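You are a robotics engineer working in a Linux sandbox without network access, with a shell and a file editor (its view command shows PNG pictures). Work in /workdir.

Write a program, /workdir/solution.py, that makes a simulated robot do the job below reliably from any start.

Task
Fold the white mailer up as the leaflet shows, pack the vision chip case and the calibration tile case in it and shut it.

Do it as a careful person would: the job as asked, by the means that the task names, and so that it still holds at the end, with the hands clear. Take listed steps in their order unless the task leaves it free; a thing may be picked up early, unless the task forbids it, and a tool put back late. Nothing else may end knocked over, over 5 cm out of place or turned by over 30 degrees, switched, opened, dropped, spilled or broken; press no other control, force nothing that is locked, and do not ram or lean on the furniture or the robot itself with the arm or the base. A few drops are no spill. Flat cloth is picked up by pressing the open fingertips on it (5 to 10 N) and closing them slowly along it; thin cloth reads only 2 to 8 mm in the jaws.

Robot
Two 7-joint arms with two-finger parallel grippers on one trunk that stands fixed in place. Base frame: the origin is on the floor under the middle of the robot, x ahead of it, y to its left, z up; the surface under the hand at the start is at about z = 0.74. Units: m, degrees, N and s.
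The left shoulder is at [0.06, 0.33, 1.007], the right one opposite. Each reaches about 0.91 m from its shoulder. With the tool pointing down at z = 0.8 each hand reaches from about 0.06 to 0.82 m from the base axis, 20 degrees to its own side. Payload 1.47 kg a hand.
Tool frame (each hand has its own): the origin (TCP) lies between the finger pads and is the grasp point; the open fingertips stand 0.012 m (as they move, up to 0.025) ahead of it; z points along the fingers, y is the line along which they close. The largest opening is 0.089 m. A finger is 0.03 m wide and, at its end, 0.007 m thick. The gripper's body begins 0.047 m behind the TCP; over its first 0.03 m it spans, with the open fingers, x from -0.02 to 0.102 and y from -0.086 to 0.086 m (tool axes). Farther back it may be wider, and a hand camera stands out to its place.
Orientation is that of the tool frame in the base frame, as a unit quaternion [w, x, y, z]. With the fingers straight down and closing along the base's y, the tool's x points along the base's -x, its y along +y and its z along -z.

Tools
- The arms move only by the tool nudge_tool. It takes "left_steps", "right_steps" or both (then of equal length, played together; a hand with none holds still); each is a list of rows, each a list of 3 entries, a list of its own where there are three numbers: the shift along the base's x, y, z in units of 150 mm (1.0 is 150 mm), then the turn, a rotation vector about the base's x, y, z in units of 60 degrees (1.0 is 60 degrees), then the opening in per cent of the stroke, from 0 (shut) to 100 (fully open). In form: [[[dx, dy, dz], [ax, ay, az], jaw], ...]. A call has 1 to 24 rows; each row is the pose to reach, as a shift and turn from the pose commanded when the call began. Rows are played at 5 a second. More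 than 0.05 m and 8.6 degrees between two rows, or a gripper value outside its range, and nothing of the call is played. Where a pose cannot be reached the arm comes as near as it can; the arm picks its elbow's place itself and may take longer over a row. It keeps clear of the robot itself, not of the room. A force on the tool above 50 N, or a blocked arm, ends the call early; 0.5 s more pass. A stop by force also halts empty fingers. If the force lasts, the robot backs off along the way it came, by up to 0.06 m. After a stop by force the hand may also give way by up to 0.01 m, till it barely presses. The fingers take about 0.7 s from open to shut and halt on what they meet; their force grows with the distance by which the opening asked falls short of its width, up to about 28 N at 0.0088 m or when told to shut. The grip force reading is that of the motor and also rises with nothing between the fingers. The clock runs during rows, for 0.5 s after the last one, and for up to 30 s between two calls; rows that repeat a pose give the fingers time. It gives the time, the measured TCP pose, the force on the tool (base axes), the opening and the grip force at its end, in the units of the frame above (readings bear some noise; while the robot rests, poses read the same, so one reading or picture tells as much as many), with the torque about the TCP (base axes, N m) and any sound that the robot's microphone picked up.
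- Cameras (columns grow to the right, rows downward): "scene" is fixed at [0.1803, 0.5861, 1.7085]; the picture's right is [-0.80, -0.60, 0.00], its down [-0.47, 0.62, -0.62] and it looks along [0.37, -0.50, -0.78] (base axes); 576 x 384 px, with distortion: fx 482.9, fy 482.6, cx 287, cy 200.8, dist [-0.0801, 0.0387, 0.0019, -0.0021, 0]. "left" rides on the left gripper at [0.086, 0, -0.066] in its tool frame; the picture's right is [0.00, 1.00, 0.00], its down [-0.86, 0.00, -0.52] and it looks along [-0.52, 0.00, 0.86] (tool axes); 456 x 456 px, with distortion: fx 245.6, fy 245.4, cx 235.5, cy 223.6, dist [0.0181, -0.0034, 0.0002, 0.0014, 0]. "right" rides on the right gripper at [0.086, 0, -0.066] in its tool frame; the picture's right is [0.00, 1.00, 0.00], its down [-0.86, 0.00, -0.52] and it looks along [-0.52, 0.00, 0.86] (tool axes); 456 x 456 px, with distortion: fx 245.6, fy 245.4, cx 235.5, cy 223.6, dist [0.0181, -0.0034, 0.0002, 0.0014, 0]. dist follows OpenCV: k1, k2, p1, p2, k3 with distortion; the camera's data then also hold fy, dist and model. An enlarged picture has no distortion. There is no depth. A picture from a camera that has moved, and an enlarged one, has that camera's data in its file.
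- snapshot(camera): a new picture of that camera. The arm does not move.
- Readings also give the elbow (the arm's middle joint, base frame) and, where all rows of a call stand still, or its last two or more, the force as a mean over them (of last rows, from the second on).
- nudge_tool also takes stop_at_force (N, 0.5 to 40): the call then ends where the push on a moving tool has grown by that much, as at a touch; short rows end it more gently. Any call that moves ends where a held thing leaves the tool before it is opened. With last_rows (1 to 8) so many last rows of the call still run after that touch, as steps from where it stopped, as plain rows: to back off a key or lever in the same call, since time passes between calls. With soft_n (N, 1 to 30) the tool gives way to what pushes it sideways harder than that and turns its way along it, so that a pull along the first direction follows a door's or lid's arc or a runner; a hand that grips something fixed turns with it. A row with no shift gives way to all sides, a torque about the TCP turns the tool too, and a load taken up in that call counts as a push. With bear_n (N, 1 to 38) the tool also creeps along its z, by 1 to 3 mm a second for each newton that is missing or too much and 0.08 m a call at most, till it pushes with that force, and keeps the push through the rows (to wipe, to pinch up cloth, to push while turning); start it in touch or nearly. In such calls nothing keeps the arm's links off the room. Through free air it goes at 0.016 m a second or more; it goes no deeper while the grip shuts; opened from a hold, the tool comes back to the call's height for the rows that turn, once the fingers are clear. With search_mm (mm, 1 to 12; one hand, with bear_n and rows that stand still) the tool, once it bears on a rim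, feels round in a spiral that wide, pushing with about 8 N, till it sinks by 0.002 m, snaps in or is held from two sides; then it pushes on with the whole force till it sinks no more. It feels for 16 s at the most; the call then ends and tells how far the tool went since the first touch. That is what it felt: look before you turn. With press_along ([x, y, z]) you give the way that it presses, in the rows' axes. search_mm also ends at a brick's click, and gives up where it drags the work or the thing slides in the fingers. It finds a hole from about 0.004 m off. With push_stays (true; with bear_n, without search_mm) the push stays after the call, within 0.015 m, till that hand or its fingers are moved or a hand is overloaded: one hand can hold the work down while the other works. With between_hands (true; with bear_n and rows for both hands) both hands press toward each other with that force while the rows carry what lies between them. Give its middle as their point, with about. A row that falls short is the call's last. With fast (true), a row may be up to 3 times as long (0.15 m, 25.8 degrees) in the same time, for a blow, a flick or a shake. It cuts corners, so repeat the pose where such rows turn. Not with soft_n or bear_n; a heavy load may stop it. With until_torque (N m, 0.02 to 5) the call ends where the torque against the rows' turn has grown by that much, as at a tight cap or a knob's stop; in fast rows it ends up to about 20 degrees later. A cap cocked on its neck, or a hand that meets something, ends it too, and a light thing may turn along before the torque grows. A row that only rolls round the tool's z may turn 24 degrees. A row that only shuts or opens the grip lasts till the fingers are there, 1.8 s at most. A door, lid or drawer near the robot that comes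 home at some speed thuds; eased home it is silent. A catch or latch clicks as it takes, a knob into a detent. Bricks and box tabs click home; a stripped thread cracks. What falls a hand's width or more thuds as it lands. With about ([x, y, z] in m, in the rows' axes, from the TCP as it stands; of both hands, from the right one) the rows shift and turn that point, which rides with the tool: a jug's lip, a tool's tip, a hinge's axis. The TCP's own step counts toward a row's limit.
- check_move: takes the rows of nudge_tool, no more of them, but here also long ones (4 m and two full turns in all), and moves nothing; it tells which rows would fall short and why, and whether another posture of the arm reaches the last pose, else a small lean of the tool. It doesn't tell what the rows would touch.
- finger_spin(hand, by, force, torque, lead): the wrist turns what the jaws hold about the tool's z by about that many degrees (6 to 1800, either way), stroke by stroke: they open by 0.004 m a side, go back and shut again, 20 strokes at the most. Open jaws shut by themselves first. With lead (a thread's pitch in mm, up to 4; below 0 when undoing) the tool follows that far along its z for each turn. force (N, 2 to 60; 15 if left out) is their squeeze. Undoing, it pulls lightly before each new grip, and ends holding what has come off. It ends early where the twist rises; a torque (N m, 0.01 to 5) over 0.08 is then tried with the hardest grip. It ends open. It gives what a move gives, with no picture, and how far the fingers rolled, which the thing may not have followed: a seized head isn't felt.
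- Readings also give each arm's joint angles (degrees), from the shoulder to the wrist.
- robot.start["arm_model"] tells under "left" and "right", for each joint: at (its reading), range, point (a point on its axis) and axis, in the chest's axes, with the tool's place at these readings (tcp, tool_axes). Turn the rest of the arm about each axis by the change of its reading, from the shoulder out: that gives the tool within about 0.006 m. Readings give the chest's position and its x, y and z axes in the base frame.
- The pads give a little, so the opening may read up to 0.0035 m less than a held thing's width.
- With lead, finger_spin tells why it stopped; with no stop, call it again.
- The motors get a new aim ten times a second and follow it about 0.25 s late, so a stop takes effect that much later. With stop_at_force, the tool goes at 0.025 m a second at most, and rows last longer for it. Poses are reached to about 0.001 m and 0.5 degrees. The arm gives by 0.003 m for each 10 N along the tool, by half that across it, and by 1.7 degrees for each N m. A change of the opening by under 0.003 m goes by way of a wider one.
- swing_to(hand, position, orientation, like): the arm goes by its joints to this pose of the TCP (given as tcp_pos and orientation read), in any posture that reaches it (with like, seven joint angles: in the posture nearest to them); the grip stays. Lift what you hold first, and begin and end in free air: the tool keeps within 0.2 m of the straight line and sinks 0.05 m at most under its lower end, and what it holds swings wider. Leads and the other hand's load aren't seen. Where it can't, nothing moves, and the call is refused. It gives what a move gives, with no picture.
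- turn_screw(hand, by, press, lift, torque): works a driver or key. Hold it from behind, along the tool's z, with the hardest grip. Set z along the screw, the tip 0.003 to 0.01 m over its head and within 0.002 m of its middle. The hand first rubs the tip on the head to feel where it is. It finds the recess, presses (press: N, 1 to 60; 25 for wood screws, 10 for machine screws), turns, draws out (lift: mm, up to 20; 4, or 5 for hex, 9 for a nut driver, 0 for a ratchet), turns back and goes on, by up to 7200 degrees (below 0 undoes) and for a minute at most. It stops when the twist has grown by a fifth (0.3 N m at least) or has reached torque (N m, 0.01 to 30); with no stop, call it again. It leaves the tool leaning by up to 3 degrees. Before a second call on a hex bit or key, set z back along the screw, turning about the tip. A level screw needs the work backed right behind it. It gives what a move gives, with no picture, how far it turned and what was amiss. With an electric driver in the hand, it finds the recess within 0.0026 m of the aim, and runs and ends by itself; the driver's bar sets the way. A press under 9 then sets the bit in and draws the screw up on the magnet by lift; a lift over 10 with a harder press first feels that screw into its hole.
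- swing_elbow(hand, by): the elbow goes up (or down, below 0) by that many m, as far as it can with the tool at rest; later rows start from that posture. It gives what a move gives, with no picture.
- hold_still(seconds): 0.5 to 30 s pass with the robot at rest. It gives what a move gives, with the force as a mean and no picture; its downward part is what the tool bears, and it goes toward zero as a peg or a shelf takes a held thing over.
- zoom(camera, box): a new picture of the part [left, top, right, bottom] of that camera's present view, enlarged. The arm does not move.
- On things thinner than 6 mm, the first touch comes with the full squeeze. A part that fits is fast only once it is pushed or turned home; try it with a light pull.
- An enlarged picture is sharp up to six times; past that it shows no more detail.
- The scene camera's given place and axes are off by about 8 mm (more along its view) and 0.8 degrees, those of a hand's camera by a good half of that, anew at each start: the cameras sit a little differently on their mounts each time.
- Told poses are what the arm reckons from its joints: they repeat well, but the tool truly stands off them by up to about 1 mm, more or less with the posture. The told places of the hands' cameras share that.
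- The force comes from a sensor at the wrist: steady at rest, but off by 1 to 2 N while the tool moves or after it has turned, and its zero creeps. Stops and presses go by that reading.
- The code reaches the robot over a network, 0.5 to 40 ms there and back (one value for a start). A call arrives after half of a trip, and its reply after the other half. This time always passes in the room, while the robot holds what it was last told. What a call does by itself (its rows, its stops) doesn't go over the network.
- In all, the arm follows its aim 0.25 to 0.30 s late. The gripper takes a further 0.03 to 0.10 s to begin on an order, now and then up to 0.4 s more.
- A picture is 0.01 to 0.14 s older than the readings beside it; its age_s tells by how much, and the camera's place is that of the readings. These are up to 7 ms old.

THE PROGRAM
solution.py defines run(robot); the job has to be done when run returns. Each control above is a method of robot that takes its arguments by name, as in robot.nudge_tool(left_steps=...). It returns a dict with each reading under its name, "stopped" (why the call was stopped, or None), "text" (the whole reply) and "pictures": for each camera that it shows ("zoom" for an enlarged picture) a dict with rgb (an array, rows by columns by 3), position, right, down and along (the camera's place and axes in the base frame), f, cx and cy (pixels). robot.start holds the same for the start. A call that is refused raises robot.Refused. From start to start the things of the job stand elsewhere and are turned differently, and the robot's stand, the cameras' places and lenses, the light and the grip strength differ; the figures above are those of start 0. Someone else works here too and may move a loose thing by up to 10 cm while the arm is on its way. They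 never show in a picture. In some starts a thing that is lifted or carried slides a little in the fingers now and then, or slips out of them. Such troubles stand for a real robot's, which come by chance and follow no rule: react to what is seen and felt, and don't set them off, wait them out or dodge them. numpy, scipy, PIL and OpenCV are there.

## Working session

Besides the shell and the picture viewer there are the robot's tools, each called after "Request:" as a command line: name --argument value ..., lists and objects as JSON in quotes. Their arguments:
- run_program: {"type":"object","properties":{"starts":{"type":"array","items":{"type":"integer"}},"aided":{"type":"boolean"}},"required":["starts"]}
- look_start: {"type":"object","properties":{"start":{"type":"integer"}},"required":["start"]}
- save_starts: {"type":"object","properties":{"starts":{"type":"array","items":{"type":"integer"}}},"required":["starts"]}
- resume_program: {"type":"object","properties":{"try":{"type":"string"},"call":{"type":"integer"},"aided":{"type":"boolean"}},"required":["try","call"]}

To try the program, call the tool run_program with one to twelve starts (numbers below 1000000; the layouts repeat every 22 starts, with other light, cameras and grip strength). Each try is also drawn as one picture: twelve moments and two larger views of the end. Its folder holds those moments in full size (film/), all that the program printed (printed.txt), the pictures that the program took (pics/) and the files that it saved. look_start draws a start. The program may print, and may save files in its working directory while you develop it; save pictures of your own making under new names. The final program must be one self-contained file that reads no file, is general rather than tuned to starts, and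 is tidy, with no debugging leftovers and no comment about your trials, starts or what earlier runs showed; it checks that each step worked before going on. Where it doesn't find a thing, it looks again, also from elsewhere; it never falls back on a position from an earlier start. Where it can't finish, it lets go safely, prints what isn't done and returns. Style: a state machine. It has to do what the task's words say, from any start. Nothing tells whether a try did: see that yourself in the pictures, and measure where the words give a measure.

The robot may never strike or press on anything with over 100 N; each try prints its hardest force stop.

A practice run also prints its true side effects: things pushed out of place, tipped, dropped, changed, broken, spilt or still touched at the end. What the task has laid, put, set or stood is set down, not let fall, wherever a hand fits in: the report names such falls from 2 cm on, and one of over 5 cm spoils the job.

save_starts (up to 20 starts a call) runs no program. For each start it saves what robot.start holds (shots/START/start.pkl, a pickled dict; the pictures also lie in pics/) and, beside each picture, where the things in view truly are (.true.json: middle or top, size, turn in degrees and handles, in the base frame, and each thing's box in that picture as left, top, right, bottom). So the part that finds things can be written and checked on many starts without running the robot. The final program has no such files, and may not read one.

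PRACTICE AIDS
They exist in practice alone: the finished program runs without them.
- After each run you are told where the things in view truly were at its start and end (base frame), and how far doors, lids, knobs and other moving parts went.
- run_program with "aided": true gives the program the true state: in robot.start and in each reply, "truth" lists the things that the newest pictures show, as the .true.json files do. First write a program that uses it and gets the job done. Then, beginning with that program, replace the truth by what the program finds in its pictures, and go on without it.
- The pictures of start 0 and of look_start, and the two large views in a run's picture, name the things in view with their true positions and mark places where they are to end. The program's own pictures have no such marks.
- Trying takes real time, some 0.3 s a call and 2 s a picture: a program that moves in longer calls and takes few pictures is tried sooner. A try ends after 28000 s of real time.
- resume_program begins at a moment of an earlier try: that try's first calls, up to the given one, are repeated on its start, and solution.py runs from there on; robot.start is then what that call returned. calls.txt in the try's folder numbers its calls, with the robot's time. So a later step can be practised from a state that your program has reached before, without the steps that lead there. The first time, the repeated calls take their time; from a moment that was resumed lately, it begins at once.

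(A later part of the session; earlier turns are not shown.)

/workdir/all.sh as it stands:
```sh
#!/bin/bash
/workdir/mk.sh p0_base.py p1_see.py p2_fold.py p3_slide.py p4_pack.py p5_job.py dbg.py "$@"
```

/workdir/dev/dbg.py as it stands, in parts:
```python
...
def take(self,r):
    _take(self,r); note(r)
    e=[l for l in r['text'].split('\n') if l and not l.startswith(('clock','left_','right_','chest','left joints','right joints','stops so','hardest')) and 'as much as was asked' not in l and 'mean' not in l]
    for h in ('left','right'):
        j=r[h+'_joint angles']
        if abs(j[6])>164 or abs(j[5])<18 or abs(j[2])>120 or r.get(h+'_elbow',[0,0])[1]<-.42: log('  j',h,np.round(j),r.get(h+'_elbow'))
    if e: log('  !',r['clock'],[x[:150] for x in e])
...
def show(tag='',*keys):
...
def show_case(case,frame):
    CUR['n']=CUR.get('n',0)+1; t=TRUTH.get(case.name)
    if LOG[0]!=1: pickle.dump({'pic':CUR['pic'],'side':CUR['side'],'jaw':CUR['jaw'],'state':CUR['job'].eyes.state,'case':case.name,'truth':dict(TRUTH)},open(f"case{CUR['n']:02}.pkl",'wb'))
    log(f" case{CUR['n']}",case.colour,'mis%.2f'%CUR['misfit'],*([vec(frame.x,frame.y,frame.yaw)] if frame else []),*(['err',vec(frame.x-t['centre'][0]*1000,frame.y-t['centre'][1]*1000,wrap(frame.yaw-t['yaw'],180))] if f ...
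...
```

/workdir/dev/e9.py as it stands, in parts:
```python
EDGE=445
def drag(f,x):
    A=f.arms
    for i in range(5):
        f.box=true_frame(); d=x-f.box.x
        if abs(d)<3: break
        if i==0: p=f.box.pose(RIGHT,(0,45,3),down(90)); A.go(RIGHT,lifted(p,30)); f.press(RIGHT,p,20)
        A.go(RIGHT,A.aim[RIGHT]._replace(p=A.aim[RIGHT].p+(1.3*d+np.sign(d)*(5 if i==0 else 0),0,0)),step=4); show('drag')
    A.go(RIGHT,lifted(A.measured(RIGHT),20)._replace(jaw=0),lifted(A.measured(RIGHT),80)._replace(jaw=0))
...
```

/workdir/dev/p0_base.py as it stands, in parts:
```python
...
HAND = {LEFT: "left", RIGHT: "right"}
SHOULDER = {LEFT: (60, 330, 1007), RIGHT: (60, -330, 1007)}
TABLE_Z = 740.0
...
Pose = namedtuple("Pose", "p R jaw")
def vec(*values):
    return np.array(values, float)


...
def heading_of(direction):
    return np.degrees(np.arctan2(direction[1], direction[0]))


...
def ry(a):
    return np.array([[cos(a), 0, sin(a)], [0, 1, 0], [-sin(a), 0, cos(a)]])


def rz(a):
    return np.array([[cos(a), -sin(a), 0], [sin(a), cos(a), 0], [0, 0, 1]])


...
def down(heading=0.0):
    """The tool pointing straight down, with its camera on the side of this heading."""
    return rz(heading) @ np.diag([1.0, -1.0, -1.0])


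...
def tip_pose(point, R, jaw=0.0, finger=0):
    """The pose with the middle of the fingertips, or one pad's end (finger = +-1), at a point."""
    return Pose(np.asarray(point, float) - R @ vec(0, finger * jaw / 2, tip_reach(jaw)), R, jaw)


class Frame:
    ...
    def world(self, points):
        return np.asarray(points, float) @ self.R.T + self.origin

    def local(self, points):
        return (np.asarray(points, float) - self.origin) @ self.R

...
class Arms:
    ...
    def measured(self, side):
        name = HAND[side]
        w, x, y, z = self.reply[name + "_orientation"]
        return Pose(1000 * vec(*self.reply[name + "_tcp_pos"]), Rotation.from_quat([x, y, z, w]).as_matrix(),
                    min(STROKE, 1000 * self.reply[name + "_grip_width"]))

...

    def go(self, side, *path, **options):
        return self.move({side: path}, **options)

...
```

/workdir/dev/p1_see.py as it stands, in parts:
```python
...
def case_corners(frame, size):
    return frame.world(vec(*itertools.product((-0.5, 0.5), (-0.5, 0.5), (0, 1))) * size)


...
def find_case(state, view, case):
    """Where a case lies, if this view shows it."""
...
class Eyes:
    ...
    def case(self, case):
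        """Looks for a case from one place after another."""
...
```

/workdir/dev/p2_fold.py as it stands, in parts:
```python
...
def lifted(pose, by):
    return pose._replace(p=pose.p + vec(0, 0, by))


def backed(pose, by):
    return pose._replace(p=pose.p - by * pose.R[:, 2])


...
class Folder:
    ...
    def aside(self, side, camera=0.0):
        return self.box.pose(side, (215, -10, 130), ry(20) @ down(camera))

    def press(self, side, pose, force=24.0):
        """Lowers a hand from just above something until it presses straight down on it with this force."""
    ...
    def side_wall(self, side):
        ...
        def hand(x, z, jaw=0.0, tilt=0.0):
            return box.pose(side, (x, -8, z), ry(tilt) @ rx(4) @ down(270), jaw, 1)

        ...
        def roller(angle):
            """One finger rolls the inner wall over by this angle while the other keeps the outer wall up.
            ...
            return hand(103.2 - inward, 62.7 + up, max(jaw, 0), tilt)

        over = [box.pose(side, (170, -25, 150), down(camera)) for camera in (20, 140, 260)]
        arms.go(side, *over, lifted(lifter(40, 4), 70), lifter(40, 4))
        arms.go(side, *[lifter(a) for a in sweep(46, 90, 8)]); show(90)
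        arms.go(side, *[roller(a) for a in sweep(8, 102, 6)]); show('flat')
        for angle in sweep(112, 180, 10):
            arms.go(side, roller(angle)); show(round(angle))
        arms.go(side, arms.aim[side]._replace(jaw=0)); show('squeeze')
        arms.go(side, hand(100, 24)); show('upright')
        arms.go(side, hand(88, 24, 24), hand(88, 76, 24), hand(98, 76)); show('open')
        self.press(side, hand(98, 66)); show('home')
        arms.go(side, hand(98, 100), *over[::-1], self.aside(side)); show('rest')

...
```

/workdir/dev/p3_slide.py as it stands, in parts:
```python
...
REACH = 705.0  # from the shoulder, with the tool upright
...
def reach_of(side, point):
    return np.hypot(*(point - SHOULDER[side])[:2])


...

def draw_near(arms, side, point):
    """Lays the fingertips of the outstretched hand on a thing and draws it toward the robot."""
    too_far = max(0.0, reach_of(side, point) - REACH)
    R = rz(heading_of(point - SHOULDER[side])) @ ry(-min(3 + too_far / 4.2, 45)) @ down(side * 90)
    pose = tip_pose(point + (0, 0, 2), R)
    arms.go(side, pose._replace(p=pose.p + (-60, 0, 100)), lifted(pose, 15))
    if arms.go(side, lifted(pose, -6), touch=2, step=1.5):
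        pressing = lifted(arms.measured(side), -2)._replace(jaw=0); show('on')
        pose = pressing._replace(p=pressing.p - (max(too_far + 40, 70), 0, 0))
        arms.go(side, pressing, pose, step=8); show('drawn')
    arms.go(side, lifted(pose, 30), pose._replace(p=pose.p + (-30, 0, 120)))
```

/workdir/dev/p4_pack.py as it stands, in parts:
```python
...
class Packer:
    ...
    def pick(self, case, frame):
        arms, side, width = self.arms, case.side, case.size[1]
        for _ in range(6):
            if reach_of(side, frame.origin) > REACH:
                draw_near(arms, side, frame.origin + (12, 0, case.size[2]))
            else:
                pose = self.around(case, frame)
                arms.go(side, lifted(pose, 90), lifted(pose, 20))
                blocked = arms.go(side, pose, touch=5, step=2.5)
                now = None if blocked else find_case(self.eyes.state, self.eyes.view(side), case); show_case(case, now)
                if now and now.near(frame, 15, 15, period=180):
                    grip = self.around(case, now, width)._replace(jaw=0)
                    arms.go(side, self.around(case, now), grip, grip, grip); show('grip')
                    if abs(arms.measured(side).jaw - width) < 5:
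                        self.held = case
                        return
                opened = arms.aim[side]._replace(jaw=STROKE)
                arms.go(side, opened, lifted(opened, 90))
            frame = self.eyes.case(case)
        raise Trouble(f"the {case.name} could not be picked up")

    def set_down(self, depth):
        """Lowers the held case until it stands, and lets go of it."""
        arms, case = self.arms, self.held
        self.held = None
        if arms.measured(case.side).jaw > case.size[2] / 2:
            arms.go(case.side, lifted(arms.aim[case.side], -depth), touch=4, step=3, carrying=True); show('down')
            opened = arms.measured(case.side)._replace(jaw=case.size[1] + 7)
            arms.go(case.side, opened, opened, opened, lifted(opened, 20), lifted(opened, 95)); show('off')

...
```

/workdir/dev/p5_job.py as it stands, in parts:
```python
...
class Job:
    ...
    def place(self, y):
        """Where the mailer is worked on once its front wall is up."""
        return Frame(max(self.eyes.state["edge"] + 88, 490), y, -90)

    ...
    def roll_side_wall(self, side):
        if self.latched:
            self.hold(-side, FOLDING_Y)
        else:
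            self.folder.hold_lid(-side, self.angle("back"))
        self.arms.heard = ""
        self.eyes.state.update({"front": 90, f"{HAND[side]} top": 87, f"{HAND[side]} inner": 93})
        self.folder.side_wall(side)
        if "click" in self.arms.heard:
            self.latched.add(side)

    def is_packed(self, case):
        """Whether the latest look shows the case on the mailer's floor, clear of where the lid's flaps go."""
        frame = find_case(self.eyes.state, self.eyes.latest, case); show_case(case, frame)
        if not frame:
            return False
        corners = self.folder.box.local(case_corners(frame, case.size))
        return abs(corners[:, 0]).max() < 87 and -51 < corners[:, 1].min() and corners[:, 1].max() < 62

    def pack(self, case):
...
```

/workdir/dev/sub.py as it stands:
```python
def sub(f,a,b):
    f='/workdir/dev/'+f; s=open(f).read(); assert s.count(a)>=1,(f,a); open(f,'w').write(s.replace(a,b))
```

```bash
cd /workdir && python3 dev/rep.py p3_slide.py <<'E'
def drag(arms, side, point, R, shift):
    """Lays the shut fingertips on a thing and draws it over what it lies on."""
    pose = tip_pose(point + (0, 0, 2), R)
    arms.turn(side, down(heading_of(R[:, 0])), 0)
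    arms.go(side, lifted(backed(pose, 80), 40), lifted(pose, 15))
    if arms.go(side, lifted(pose, -6), touch=2, step=1.5):
        pressing = lifted(arms.measured(side), -2)._replace(jaw=0); show('on')
        pose = pressing._replace(p=pressing.p + shift)
        arms.go(side, pressing, pose, step=8); show('drawn')
    arms.go(side, lifted(pose, 30), lifted(backed(pose, 40), 90))

def draw_near(arms, side, point):
    """Drags a thing toward the robot with the outstretched hand."""
    too_far = max(0.0, reach_of(side, point) - REACH)
    R = rz(heading_of(point - SHOULDER[side])) @ ry(-min(3 + too_far / 4.2, 45)) @ down(side * 90)
    drag(arms, side, point, R, (-max(too_far + 40, 70), 0, 0))
E
python3 - <<'E'
exec(open('/workdir/dev/sub.py').read())
s=open('/workdir/dev/p3_slide.py').read(); i=s.index('def draw_near'); j=s.index('def drag'); open('/workdir/dev/p3_slide.py','w').write(s[:i]+s[j:].rstrip('\n')+'\n\n\n'+s[i:j])
sub('p0_base.py','''    def go(self, side''','''    def turn(self, side, R, jaw):
        """Turns a hand where it has room, and raises the elbow, which leans outward in a long turn."""
        spot = vec(520, -side * 270, TABLE_Z + 260)
        self.go(side, self.aim[side]._replace(p=spot), Pose(spot, R, jaw))
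        self.take(self.robot.swing_elbow(hand=HAND[side], by=0.05))

    def go(self, side''')
sub('p4_pack.py','''                arms.go(side, lifted(pose, 90), lifted(pose, 20))
''','''                arms.turn(side, pose.R, pose.jaw)
                arms.go(side, lifted(pose, 90), lifted(pose, 20))
''')
sub('p4_pack.py','''            arms.go(case.side, lifted(arms.aim[case.side], -depth), touch=4, step=3, carrying=True); show('down')
''','''            end = lifted(arms.aim[case.side], -depth)
            if not arms.go(case.side, lifted(end, 12), touch=4, carrying=True):
                arms.go(case.side, end, touch=4, step=2, carrying=True); show('down')
''')
sub('p2_fold.py','''        arms.go(side, arms.aim[side]._replace(jaw=0)); show('squeeze')
        arms.go(side, hand(100, 24)); show('upright')
        arms.go(side, hand(88, 24, 24), hand(88, 76, 24), hand(98, 76)); show('open')
        self.press(side, hand(98, 66)); show('home')
''','''        arms.heard = ""
        for _ in range(4):
            arms.go(side, roller(180)._replace(jaw=0)); show('squeeze')
            arms.go(side, hand(100, 24), hand(100, 24)); show('upright')
            if arms.measured(side).jaw < 12:
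                break
        arms.go(side, hand(88, 24, 24), hand(88, 76, 24), hand(98, 76)); show('open')
        self.press(side, hand(98, 66)); show('home')
''')
sub('p2_fold.py','''        arms.heard = ""
''','')
sub('p5_job.py','''        corners = self.folder.box.local(case_corners(frame, case.size))
        return abs(corners[:, 0]).max() < 87 and -51 < corners[:, 1].min() and corners[:, 1].max() < 62
''','''        x, y, _ = self.folder.box.local(case_corners(frame, case.size)).T
        return case.side * x.mean() > 22 and abs(x).max() < 87 and -51 < y.min() and y.max() < 62
''')
sub('dbg.py',"r.get(h+'_elbow',[0,0])[1]<-.42","r.get(h+'_elbow',[0,0])[1]<-.365")
E
python3 dev/rep.py p4_pack.py <<'E'
    def pack(self, case, frame, box):
        arms, side = self.arms, case.side

        def carried(x, y, height):
            return box.pose(side, (x, y, self.GRIP_Z + height), down(270), case.size[1])._replace(jaw=0)

        self.pick(case, frame)
        x, y, _ = box.local(arms.aim[side].p)
        low, beside = lifted(arms.aim[side], 12), carried(275, -15, 12)
        arms.go(side, low, low._replace(p=carried(max(275, abs(x)), y, 12).p), low._replace(p=beside.p), beside,
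                carried(215, -2, 12), carried(195, -2, 78), carried(35, -2, 78), carried(35, 3, 72), carrying=True); show('over')
        self.set_down(74)
        arms.go(side, *[box.pose(side, (215, -30, 130), down(camera)) for camera in (260, 130, 0)])

    def shift(self, case, frame, box, x, y):
        """Drags a case that lies in or by the mailer, where the open fingers have no room, to a place."""
        goal = box.world((case.side * x, y, 0))
        drag(self.arms, case.side, frame.origin + (0, 0, case.size[2]), down(-case.side * 90), goal - frame.origin)
E
python3 dev/rep.py p5_job.py <<'E'
    def pack(self, case):
        box, eyes, packer = self.folder.box, self.eyes, self.packer
        frame = find_case(eyes.state, eyes.latest, case)
        if frame and all(abs(box.local(frame.origin)) < (100, 60, 1)):
            packer.shift(case, frame, box, 35, 3)
        else:
            frame = eyes.case(case); show_case(case, frame)
            x, y, _ = box.local(frame.origin)
            if abs(x) < 230:
                packer.shift(case, frame, box, 280, y)
                frame = eyes.case(case)
            packer.pack(case, frame, box)
        self.arms.go(case.side, self.folder.aside(case.side))
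E
grep -n "def swing_to" -A3 dev/sim.py | cut -c1-200; grep -n "cases" dev/sim.py | cut -c1-220
```

```text
added drag
added shift
138:    def swing_to(s,hand,position,orientation,like=None):
139-        w,x,y,z=orientation;R=Rotation.from_quat([x,y,z,w]).as_matrix();p=np.array(position)
140-        q,e=ik(hand,np.radians(like) if like is not None else s.q[hand],p,R,100)
141-        if e>1e-3: raise Refused('no way')
35:def build(edge,yc,cases):
74:    for n,(sz,(x,y,a)) in cases.items(): W.append(f'<body name="{n}" pos="{x/1000} {y/1000} .749" euler="0 0 {np.radians(a)}"><freejoint name="{n}"/><geom name="{n}" type="box" size="{S(np.array(sz)/2000)}" mass=".04"
81:    def __init__(s,x=520,y=0,yaw=-90,edge=440,yc=0,sets=None,latch=(),cases=None):
82:        cases=cases or {'vision chip case':((85,48,18),(650,400,53)),'calibration tile case':((70,52,18),(650,-380,135))}; s.cases=cases
83:        s.m=m=mujoco.MjModel.from_xml_string(build(edge/1000,yc/1000,cases)); s.d=d=mujoco.MjData(m); s.edge=edge
135:        r['truth']=[th('white mailer','floor')]+[th(n,n) for n in s.cases]+[dict(name='white mailer '+TN[n],now=round(float(v),1)) for n,v in s.angles().items()]
```

```bash
cd /workdir && ls && cat all.sh && wc -l dev/*.py && cat dev/p0_base.py
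```

```text
MUJOCO_LOG.TXT
__pycache__
all.sh
dev
lg.sh
mk.sh
pics
res.py
runs
shots
solution.py
start0
view
#!/bin/bash
/workdir/mk.sh p0_base.py p1_see.py p2_fold.py p3_slide.py p4_pack.py p5_job.py dbg.py "$@"
    22 dev/cam.py
    64 dev/dbg.py
    25 dev/e1.py
    21 dev/e10.py
    17 dev/e11.py
    30 dev/e12.py
    27 dev/e13.py
    10 dev/e14.py
    15 dev/e2.py
    21 dev/e3.py
    25 dev/e4.py
    33 dev/e5.py
    39 dev/e6.py
    34 dev/e7.py
    27 dev/e8.py
    19 dev/e9.py
     6 dev/eres.py
    92 dev/lib0.py
    19 dev/loc.py
   307 dev/p0_base.py
   269 dev/p1_see.py
   323 dev/p2_fold.py
    79 dev/p3_slide.py
    74 dev/p4_pack.py
   244 dev/p5_job.py
    10 dev/rep.py
   197 dev/sim.py
     2 dev/sub.py
    14 dev/tile.py
  2065 total
"""Folds a roll-end mailer from its flat blank, packs two cases in it and shuts it.

Lengths are in mm and angles in degrees. The mailer's frame lies on the table under the middle of
its floor, with x to its right side wall and y to its lid. It is folded with its front to the robot.
"""
import itertools
import re
from collections import namedtuple

import cv2
import numpy as np
from scipy.spatial.transform import Rotation

# ---------------------------------------------------------------- geometry

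LEFT, RIGHT = -1, 1
HAND = {LEFT: "left", RIGHT: "right"}
SHOULDER = {LEFT: (60, 330, 1007), RIGHT: (60, -330, 1007)}
TABLE_Z = 740.0
STROKE = 88.9
GIVE = 0.42  # how far an arm gives for each N

Pose = namedtuple("Pose", "p R jaw")


def vec(*values):
    return np.array(values, float)


def sin(angle):
    return np.sin(np.radians(angle))


def cos(angle):
    return np.cos(np.radians(angle))


def wrap(angle, period=360.0):
    return (angle + period / 2) % period - period / 2


def heading_of(direction):
    return np.degrees(np.arctan2(direction[1], direction[0]))


def rx(a):
    return np.array([[1, 0, 0], [0, cos(a), -sin(a)], [0, sin(a), cos(a)]])


def ry(a):
    return np.array([[cos(a), 0, sin(a)], [0, 1, 0], [-sin(a), 0, cos(a)]])


def rz(a):
    return np.array([[cos(a), -sin(a), 0], [sin(a), cos(a), 0], [0, 0, 1]])


def turn_between(start, end):
    return Rotation.from_matrix(end @ start.T).as_rotvec(degrees=True)


def blend(a, b, share):
    turn = Rotation.from_rotvec(share * turn_between(a.R, b.R), degrees=True).as_matrix()
    return Pose(a.p + share * (b.p - a.p), turn @ a.R, a.jaw + share * (b.jaw - a.jaw))


def down(heading=0.0):
    """The tool pointing straight down, with its camera on the side of this heading."""
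    return rz(heading) @ np.diag([1.0, -1.0, -1.0])


def tip_reach(jaw):
    """How far the fingertips stand ahead of the TCP: they swing on 55 mm links."""
    return np.sqrt(55.0 ** 2 - (jaw / 2 - 9.5) ** 2) - 29.9 - 0.5 * jaw / STROKE


def tip_pose(point, R, jaw=0.0, finger=0):
    """The pose with the middle of the fingertips, or one pad's end (finger = +-1), at a point."""
    return Pose(np.asarray(point, float) - R @ vec(0, finger * jaw / 2, tip_reach(jaw)), R, jaw)


class Frame:
    """A place and heading on the table."""

    def __init__(self, x, y, yaw):
        self.x, self.y, self.yaw = float(x), float(y), float(wrap(yaw))
        self.origin, self.R = vec(x, y, TABLE_Z), rz(yaw)

    def world(self, points):
        return np.asarray(points, float) @ self.R.T + self.origin

    def local(self, points):
        return (np.asarray(points, float) - self.origin) @ self.R

    def near(self, other, distance, angle, period=360.0):
        return np.linalg.norm(self.origin - other.origin) < distance and abs(wrap(self.yaw - other.yaw, period)) < angle

    def pose(self, side, point, R, jaw=0.0, finger=0):
        """A tip_pose given for the right half of this frame, mirrored for the left."""
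        local = tip_pose(point, R, jaw, finger)
        mirror = np.diag([side, 1.0, 1.0])
        return Pose(self.world(mirror @ local.p), self.R @ mirror @ R @ np.diag([1.0, side, 1.0]), jaw)


class Trouble(Exception):
    """A step did not work."""


# ---------------------------------------------------------------- arms

def rows_between(a, b, step, turn):
    only_rolls = np.allclose(a.p, b.p) and np.allclose(a.R[:, 2], b.R[:, 2])
    return max(np.linalg.norm(b.p - a.p) / step, np.linalg.norm(turn_between(a.R, b.R)) / (23 if only_rolls else turn))


def lean_and_twist(side, pose):
    """A tool's lean from the vertical, its bearing from the shoulder and its camera's turn from that."""
    lean = Rotation.align_vectors([pose.R[:, 2]], [[0, 0, -1]])[0]
    bearing = heading_of(pose.p - SHOULDER[side])
    return lean.as_rotvec(), bearing, wrap(heading_of(lean.inv().apply(pose.R[:, 0])) - bearing)


def halfway(side, a, b):
    """The pose between two others on the way that never turns the camera past the shoulder, where the wrist ends."""
    lean, bearing, twist = ((p + q) / 2 for p, q in zip(lean_and_twist(side, a), lean_and_twist(side, b)))
    return blend(a, b, 0.5)._replace(R=Rotation.from_rotvec(lean).as_matrix() @ down(bearing + twist))


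def upright_posture(model, side, pose):
    """The joint angles that reach a pose with the elbow straight up."""
    _, bearing, twist = lean_and_twist(side, pose)
    angles = vec(side * bearing, 20, 0, 100, 0, 60, -side * twist)
    for _ in range(60):
        R, shift, joints = np.eye(3), vec(0, 0, SHOULDER[side][2]), []
        for point, axis, turn in zip(model["point"], model["axis"], angles - model["at"]):
            point, axis = R @ vec(*point) * 1000 + shift, R @ axis
            joints.append((point, axis))
            about = Rotation.from_rotvec(axis * turn, degrees=True).as_matrix()
            R, shift = about @ R, about @ (shift - point) + point
        tcp = R @ vec(*model["tcp"]) * 1000 + shift
        effect = np.array([[*np.cross(axis, tcp - point) / 300, *axis] for point, axis in joints]).T
        effect[:, 2] = 0
        error = np.r_[np.degrees(pose.p - tcp) / 300, turn_between(R @ np.transpose(model["tool_axes"]), pose.R)]
        step = np.linalg.solve(effect.T @ effect + 1e-3 * np.eye(7), effect.T @ error)
        angles += step / max(1, abs(step).max() / 15)
    return np.clip(angles, *np.transpose(model["range"]))


class Arms:
    """Moves the hands through poses and keeps track of what was last commanded."""

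    def __init__(self, robot):
        self.robot = robot
        self.reply = robot.start
        self.aim = {side: self.measured(side) for side in HAND}
        self.heard = ""

    def measured(self, side):
        name = HAND[side]
        w, x, y, z = self.reply[name + "_orientation"]
        return Pose(1000 * vec(*self.reply[name + "_tcp_pos"]), Rotation.from_quat([x, y, z, w]).as_matrix(),
                    min(STROKE, 1000 * self.reply[name + "_grip_width"]))

    def tip(self, side, finger=0):
        p, R, jaw = self.measured(side)
        return p + R @ vec(0, finger * jaw / 2, tip_reach(jaw))

    def force(self, side):
        return vec(*self.reply[HAND[side] + "_wrist_force"])

    def wound_up(self):
        """Whether an upper arm has rolled so far that the wrist may run out of travel."""
        return any(abs(self.reply[name + "_joint angles"][2]) > 70 for name in HAND.values())

    def take(self, reply):
        self.reply = reply
        self.heard += reply["text"]

    def wait(self, seconds):
        self.take(self.robot.hold_still(seconds=seconds))

    def swing(self, side, pose):
        """Takes a hand through free air to a pose, and its arm to the posture with the elbow up."""
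        like = upright_posture(self.robot.start["arm_model"][HAND[side]], side, pose)
        x, y, z, w = Rotation.from_matrix(pose.R).as_quat().tolist()
        self.take(self.robot.swing_to(hand=HAND[side], position=(pose.p / 1000).tolist(),
                                      orientation=[w, x, y, z], like=like.tolist()))
        self.aim[side] = pose._replace(jaw=self.aim[side].jaw)
        if self.reply["stopped"]:
            self.aim[side] = self.measured(side)
            raise Trouble(f"the {HAND[side]} arm was stopped: {self.reply['stopped']}")

    def turn(self, side, R, jaw):
        """Turns a hand where it has room, and raises the elbow, which leans outward in a long turn."""
        spot = vec(520, -side * 270, TABLE_Z + 260)
        self.go(side, self.aim[side]._replace(p=spot), Pose(spot, R, jaw))
        self.take(self.robot.swing_elbow(hand=HAND[side], by=0.05))

    def go(self, side, *path, **options):
        return self.move({side: path}, **options)

    def move(self, paths, step=40.0, turn=8.0, touch=None, carrying=False):
        """Plays the hands' paths together, in rows of at most this step and turn.

        With touch (N) it ends at a touch and tells whether there was one.
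        """
        rows = self.rows(paths, step, turn)
        options = {"stop_at_force": touch} if touch else {}
        while rows:
            part = rows[:24]
            steps = {HAND[side] + "_steps": [self.relative(side, row[side]) for row in part] for side in part[0]}
            self.take(self.robot.nudge_tool(**steps, **options))
            why = self.reply["stopped"]
            if "out of reach" in self.reply["text"]:
                self.aim.update({side: self.measured(side)._replace(jaw=self.aim[side].jaw) for side in part[0]})
                raise Trouble("a pose was out of reach")
            if not why:
                self.aim.update(part[-1])
                rows = rows[24:]
            elif touch and "as much as was asked" in self.reply["text"]:
                for side in part[0]:
                    self.aim[side] = self.nearest_on(side, [self.aim[side]] + [row[side] for row in part])
                return True
            else:
                before = self.aim
                self.aim = {side: self.measured(side)._replace(jaw=before[side].jaw) for side in HAND}
                card_slid_off = re.search(r"row (\d+).*left the tool", why)
                if carrying or not card_slid_off:
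                    raise Trouble(f"a move was {why}")
                rest = [{**before, **row} for row in rows[int(card_slid_off.group(1)) - 1:]]
                rows = self.rows({side: [row[side] for row in rest] for side in HAND}, step, turn)
        return False

    def rows(self, paths, step, turn):
        rows, last = [], {side: self.aim[side] for side in paths}
        for index in range(max(len(path) for path in paths.values())):
            goals = [{side: path[min(index, len(path) - 1)] for side, path in paths.items()}]
            if any(np.linalg.norm(turn_between(last[side].R, goals[0][side].R)) > 60 for side in paths):
                goals.insert(0, {side: halfway(side, last[side], goals[0][side]) for side in paths})
            for goal in goals:
                need = max(rows_between(last[side], goal[side], step, turn) for side in paths)
                count = max(1, int(np.ceil(need - 1e-6)))
                rows += [{side: blend(last[side], goal[side], i / count) for side in paths} for i in range(1, count + 1)]
                last = goal
        return rows

    def relative(self, side, pose):
        start = self.aim[side]
        return [((pose.p - start.p) / 150).tolist(), (turn_between(start.R, pose.R) / 60).tolist(),
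                float(np.clip(100 * pose.jaw / STROKE, 0, 100))]

    def nearest_on(self, side, path):
        here = self.measured(side).p
        near = []
        for a, b in zip(path, path[1:]):
            along = b.p - a.p
            near.append(blend(a, b, np.clip((here - a.p) @ along / max(along @ along, 1e-9), 0, 1)))
        return min(near, key=lambda pose: np.linalg.norm(pose.p - here))


# ---------------------------------------------------------------- the mailer's shape

CARD = 3.0
Panel = namedtuple("Panel", "parent pivot axis outline")


def blank_panels():
    """Each panel of the flat blank: its parent, a point and the direction of its crease, its outline."""
    def whole(half):
        return half + [(-x, y) for x, y in reversed(half)]

    ear = [(100, 62.2), (150, 62.2), (153.8, 66.2), (153.8, 102), (129, 116), (100, 118)]
    panels = {
        "floor": (None, (0, 0), (1, 0), whole([(103.2, -59), (103.2, 59)])),
        "front": ("floor", (0, -59), (-1, 0), whole([(100.7, -120), (100.7, -59)])),
        "back": ("floor", (0, 59), (1, 0), whole([(100.7, 59), (100.7, 120)])),
        "lid": ("back", (0, 120), (1, 0), whole([(92.5, 120), (92.5, 235)])),
        "tuck": ("lid", (0, 235), (1, 0),
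                 whole([(87, 235), (87, 267), (85.5, 276), (81, 283), (74, 287.5), (65, 289)])),
    }
    for side, name in HAND.items():
        half = {
            "front ear": ("front", 100, [(x, -y) for x, y in reversed(ear)]),
            "back ear": ("back", 100, ear),
            "outer": ("floor", 103.2, [(103.2, -60.5), (164.4, -60.5), (164.4, 60.5), (103.2, 60.5)]),
            "top": (name + " outer", 164.4, [(164.4, -56), (171, -56), (171, 56), (164.4, 56)]),
            "inner": (name + " top", 171, [(171, -56), (229.2, -53), (229.2, 53), (171, 56)]),
            "front tab": (name + " inner", 229.2, [(229.2, -42), (233, -40), (233, -22), (229.2, -20)]),
            "back tab": (name + " inner", 229.2, [(229.2, 20), (233, 22), (233, 40), (229.2, 42)]),
            "wing": ("lid", 92, [(92, 122.5), (100, 124), (109, 128), (118, 134.5), (126, 143), (134, 155),
                                 (143, 171.5), (143, 210), (92, 228)]),
        }
        for part, (parent, crease, outline) in half.items():
            panels[f"{name} {part}"] = (parent, (side * crease, 0), (0, -side),
                                        [(side * x, y) for x, y in outline][::side])
    return {name: Panel(parent, vec(*pivot, CARD / 2), vec(*axis, 0), vec(*[(x, y, CARD / 2) for x, y in outline]))
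            for name, (parent, pivot, axis, outline) in panels.items()}


PANELS = blank_panels()
MIDDLE = vec(0, 50, 0)

Case = namedtuple("Case", "name side size colour marks")
CASES = [Case("vision chip case", LEFT, (85, 48, 18), "blue", 0.0),
         Case("calibration tile case", RIGHT, (70, 52, 18), "black", 0.12)]
```

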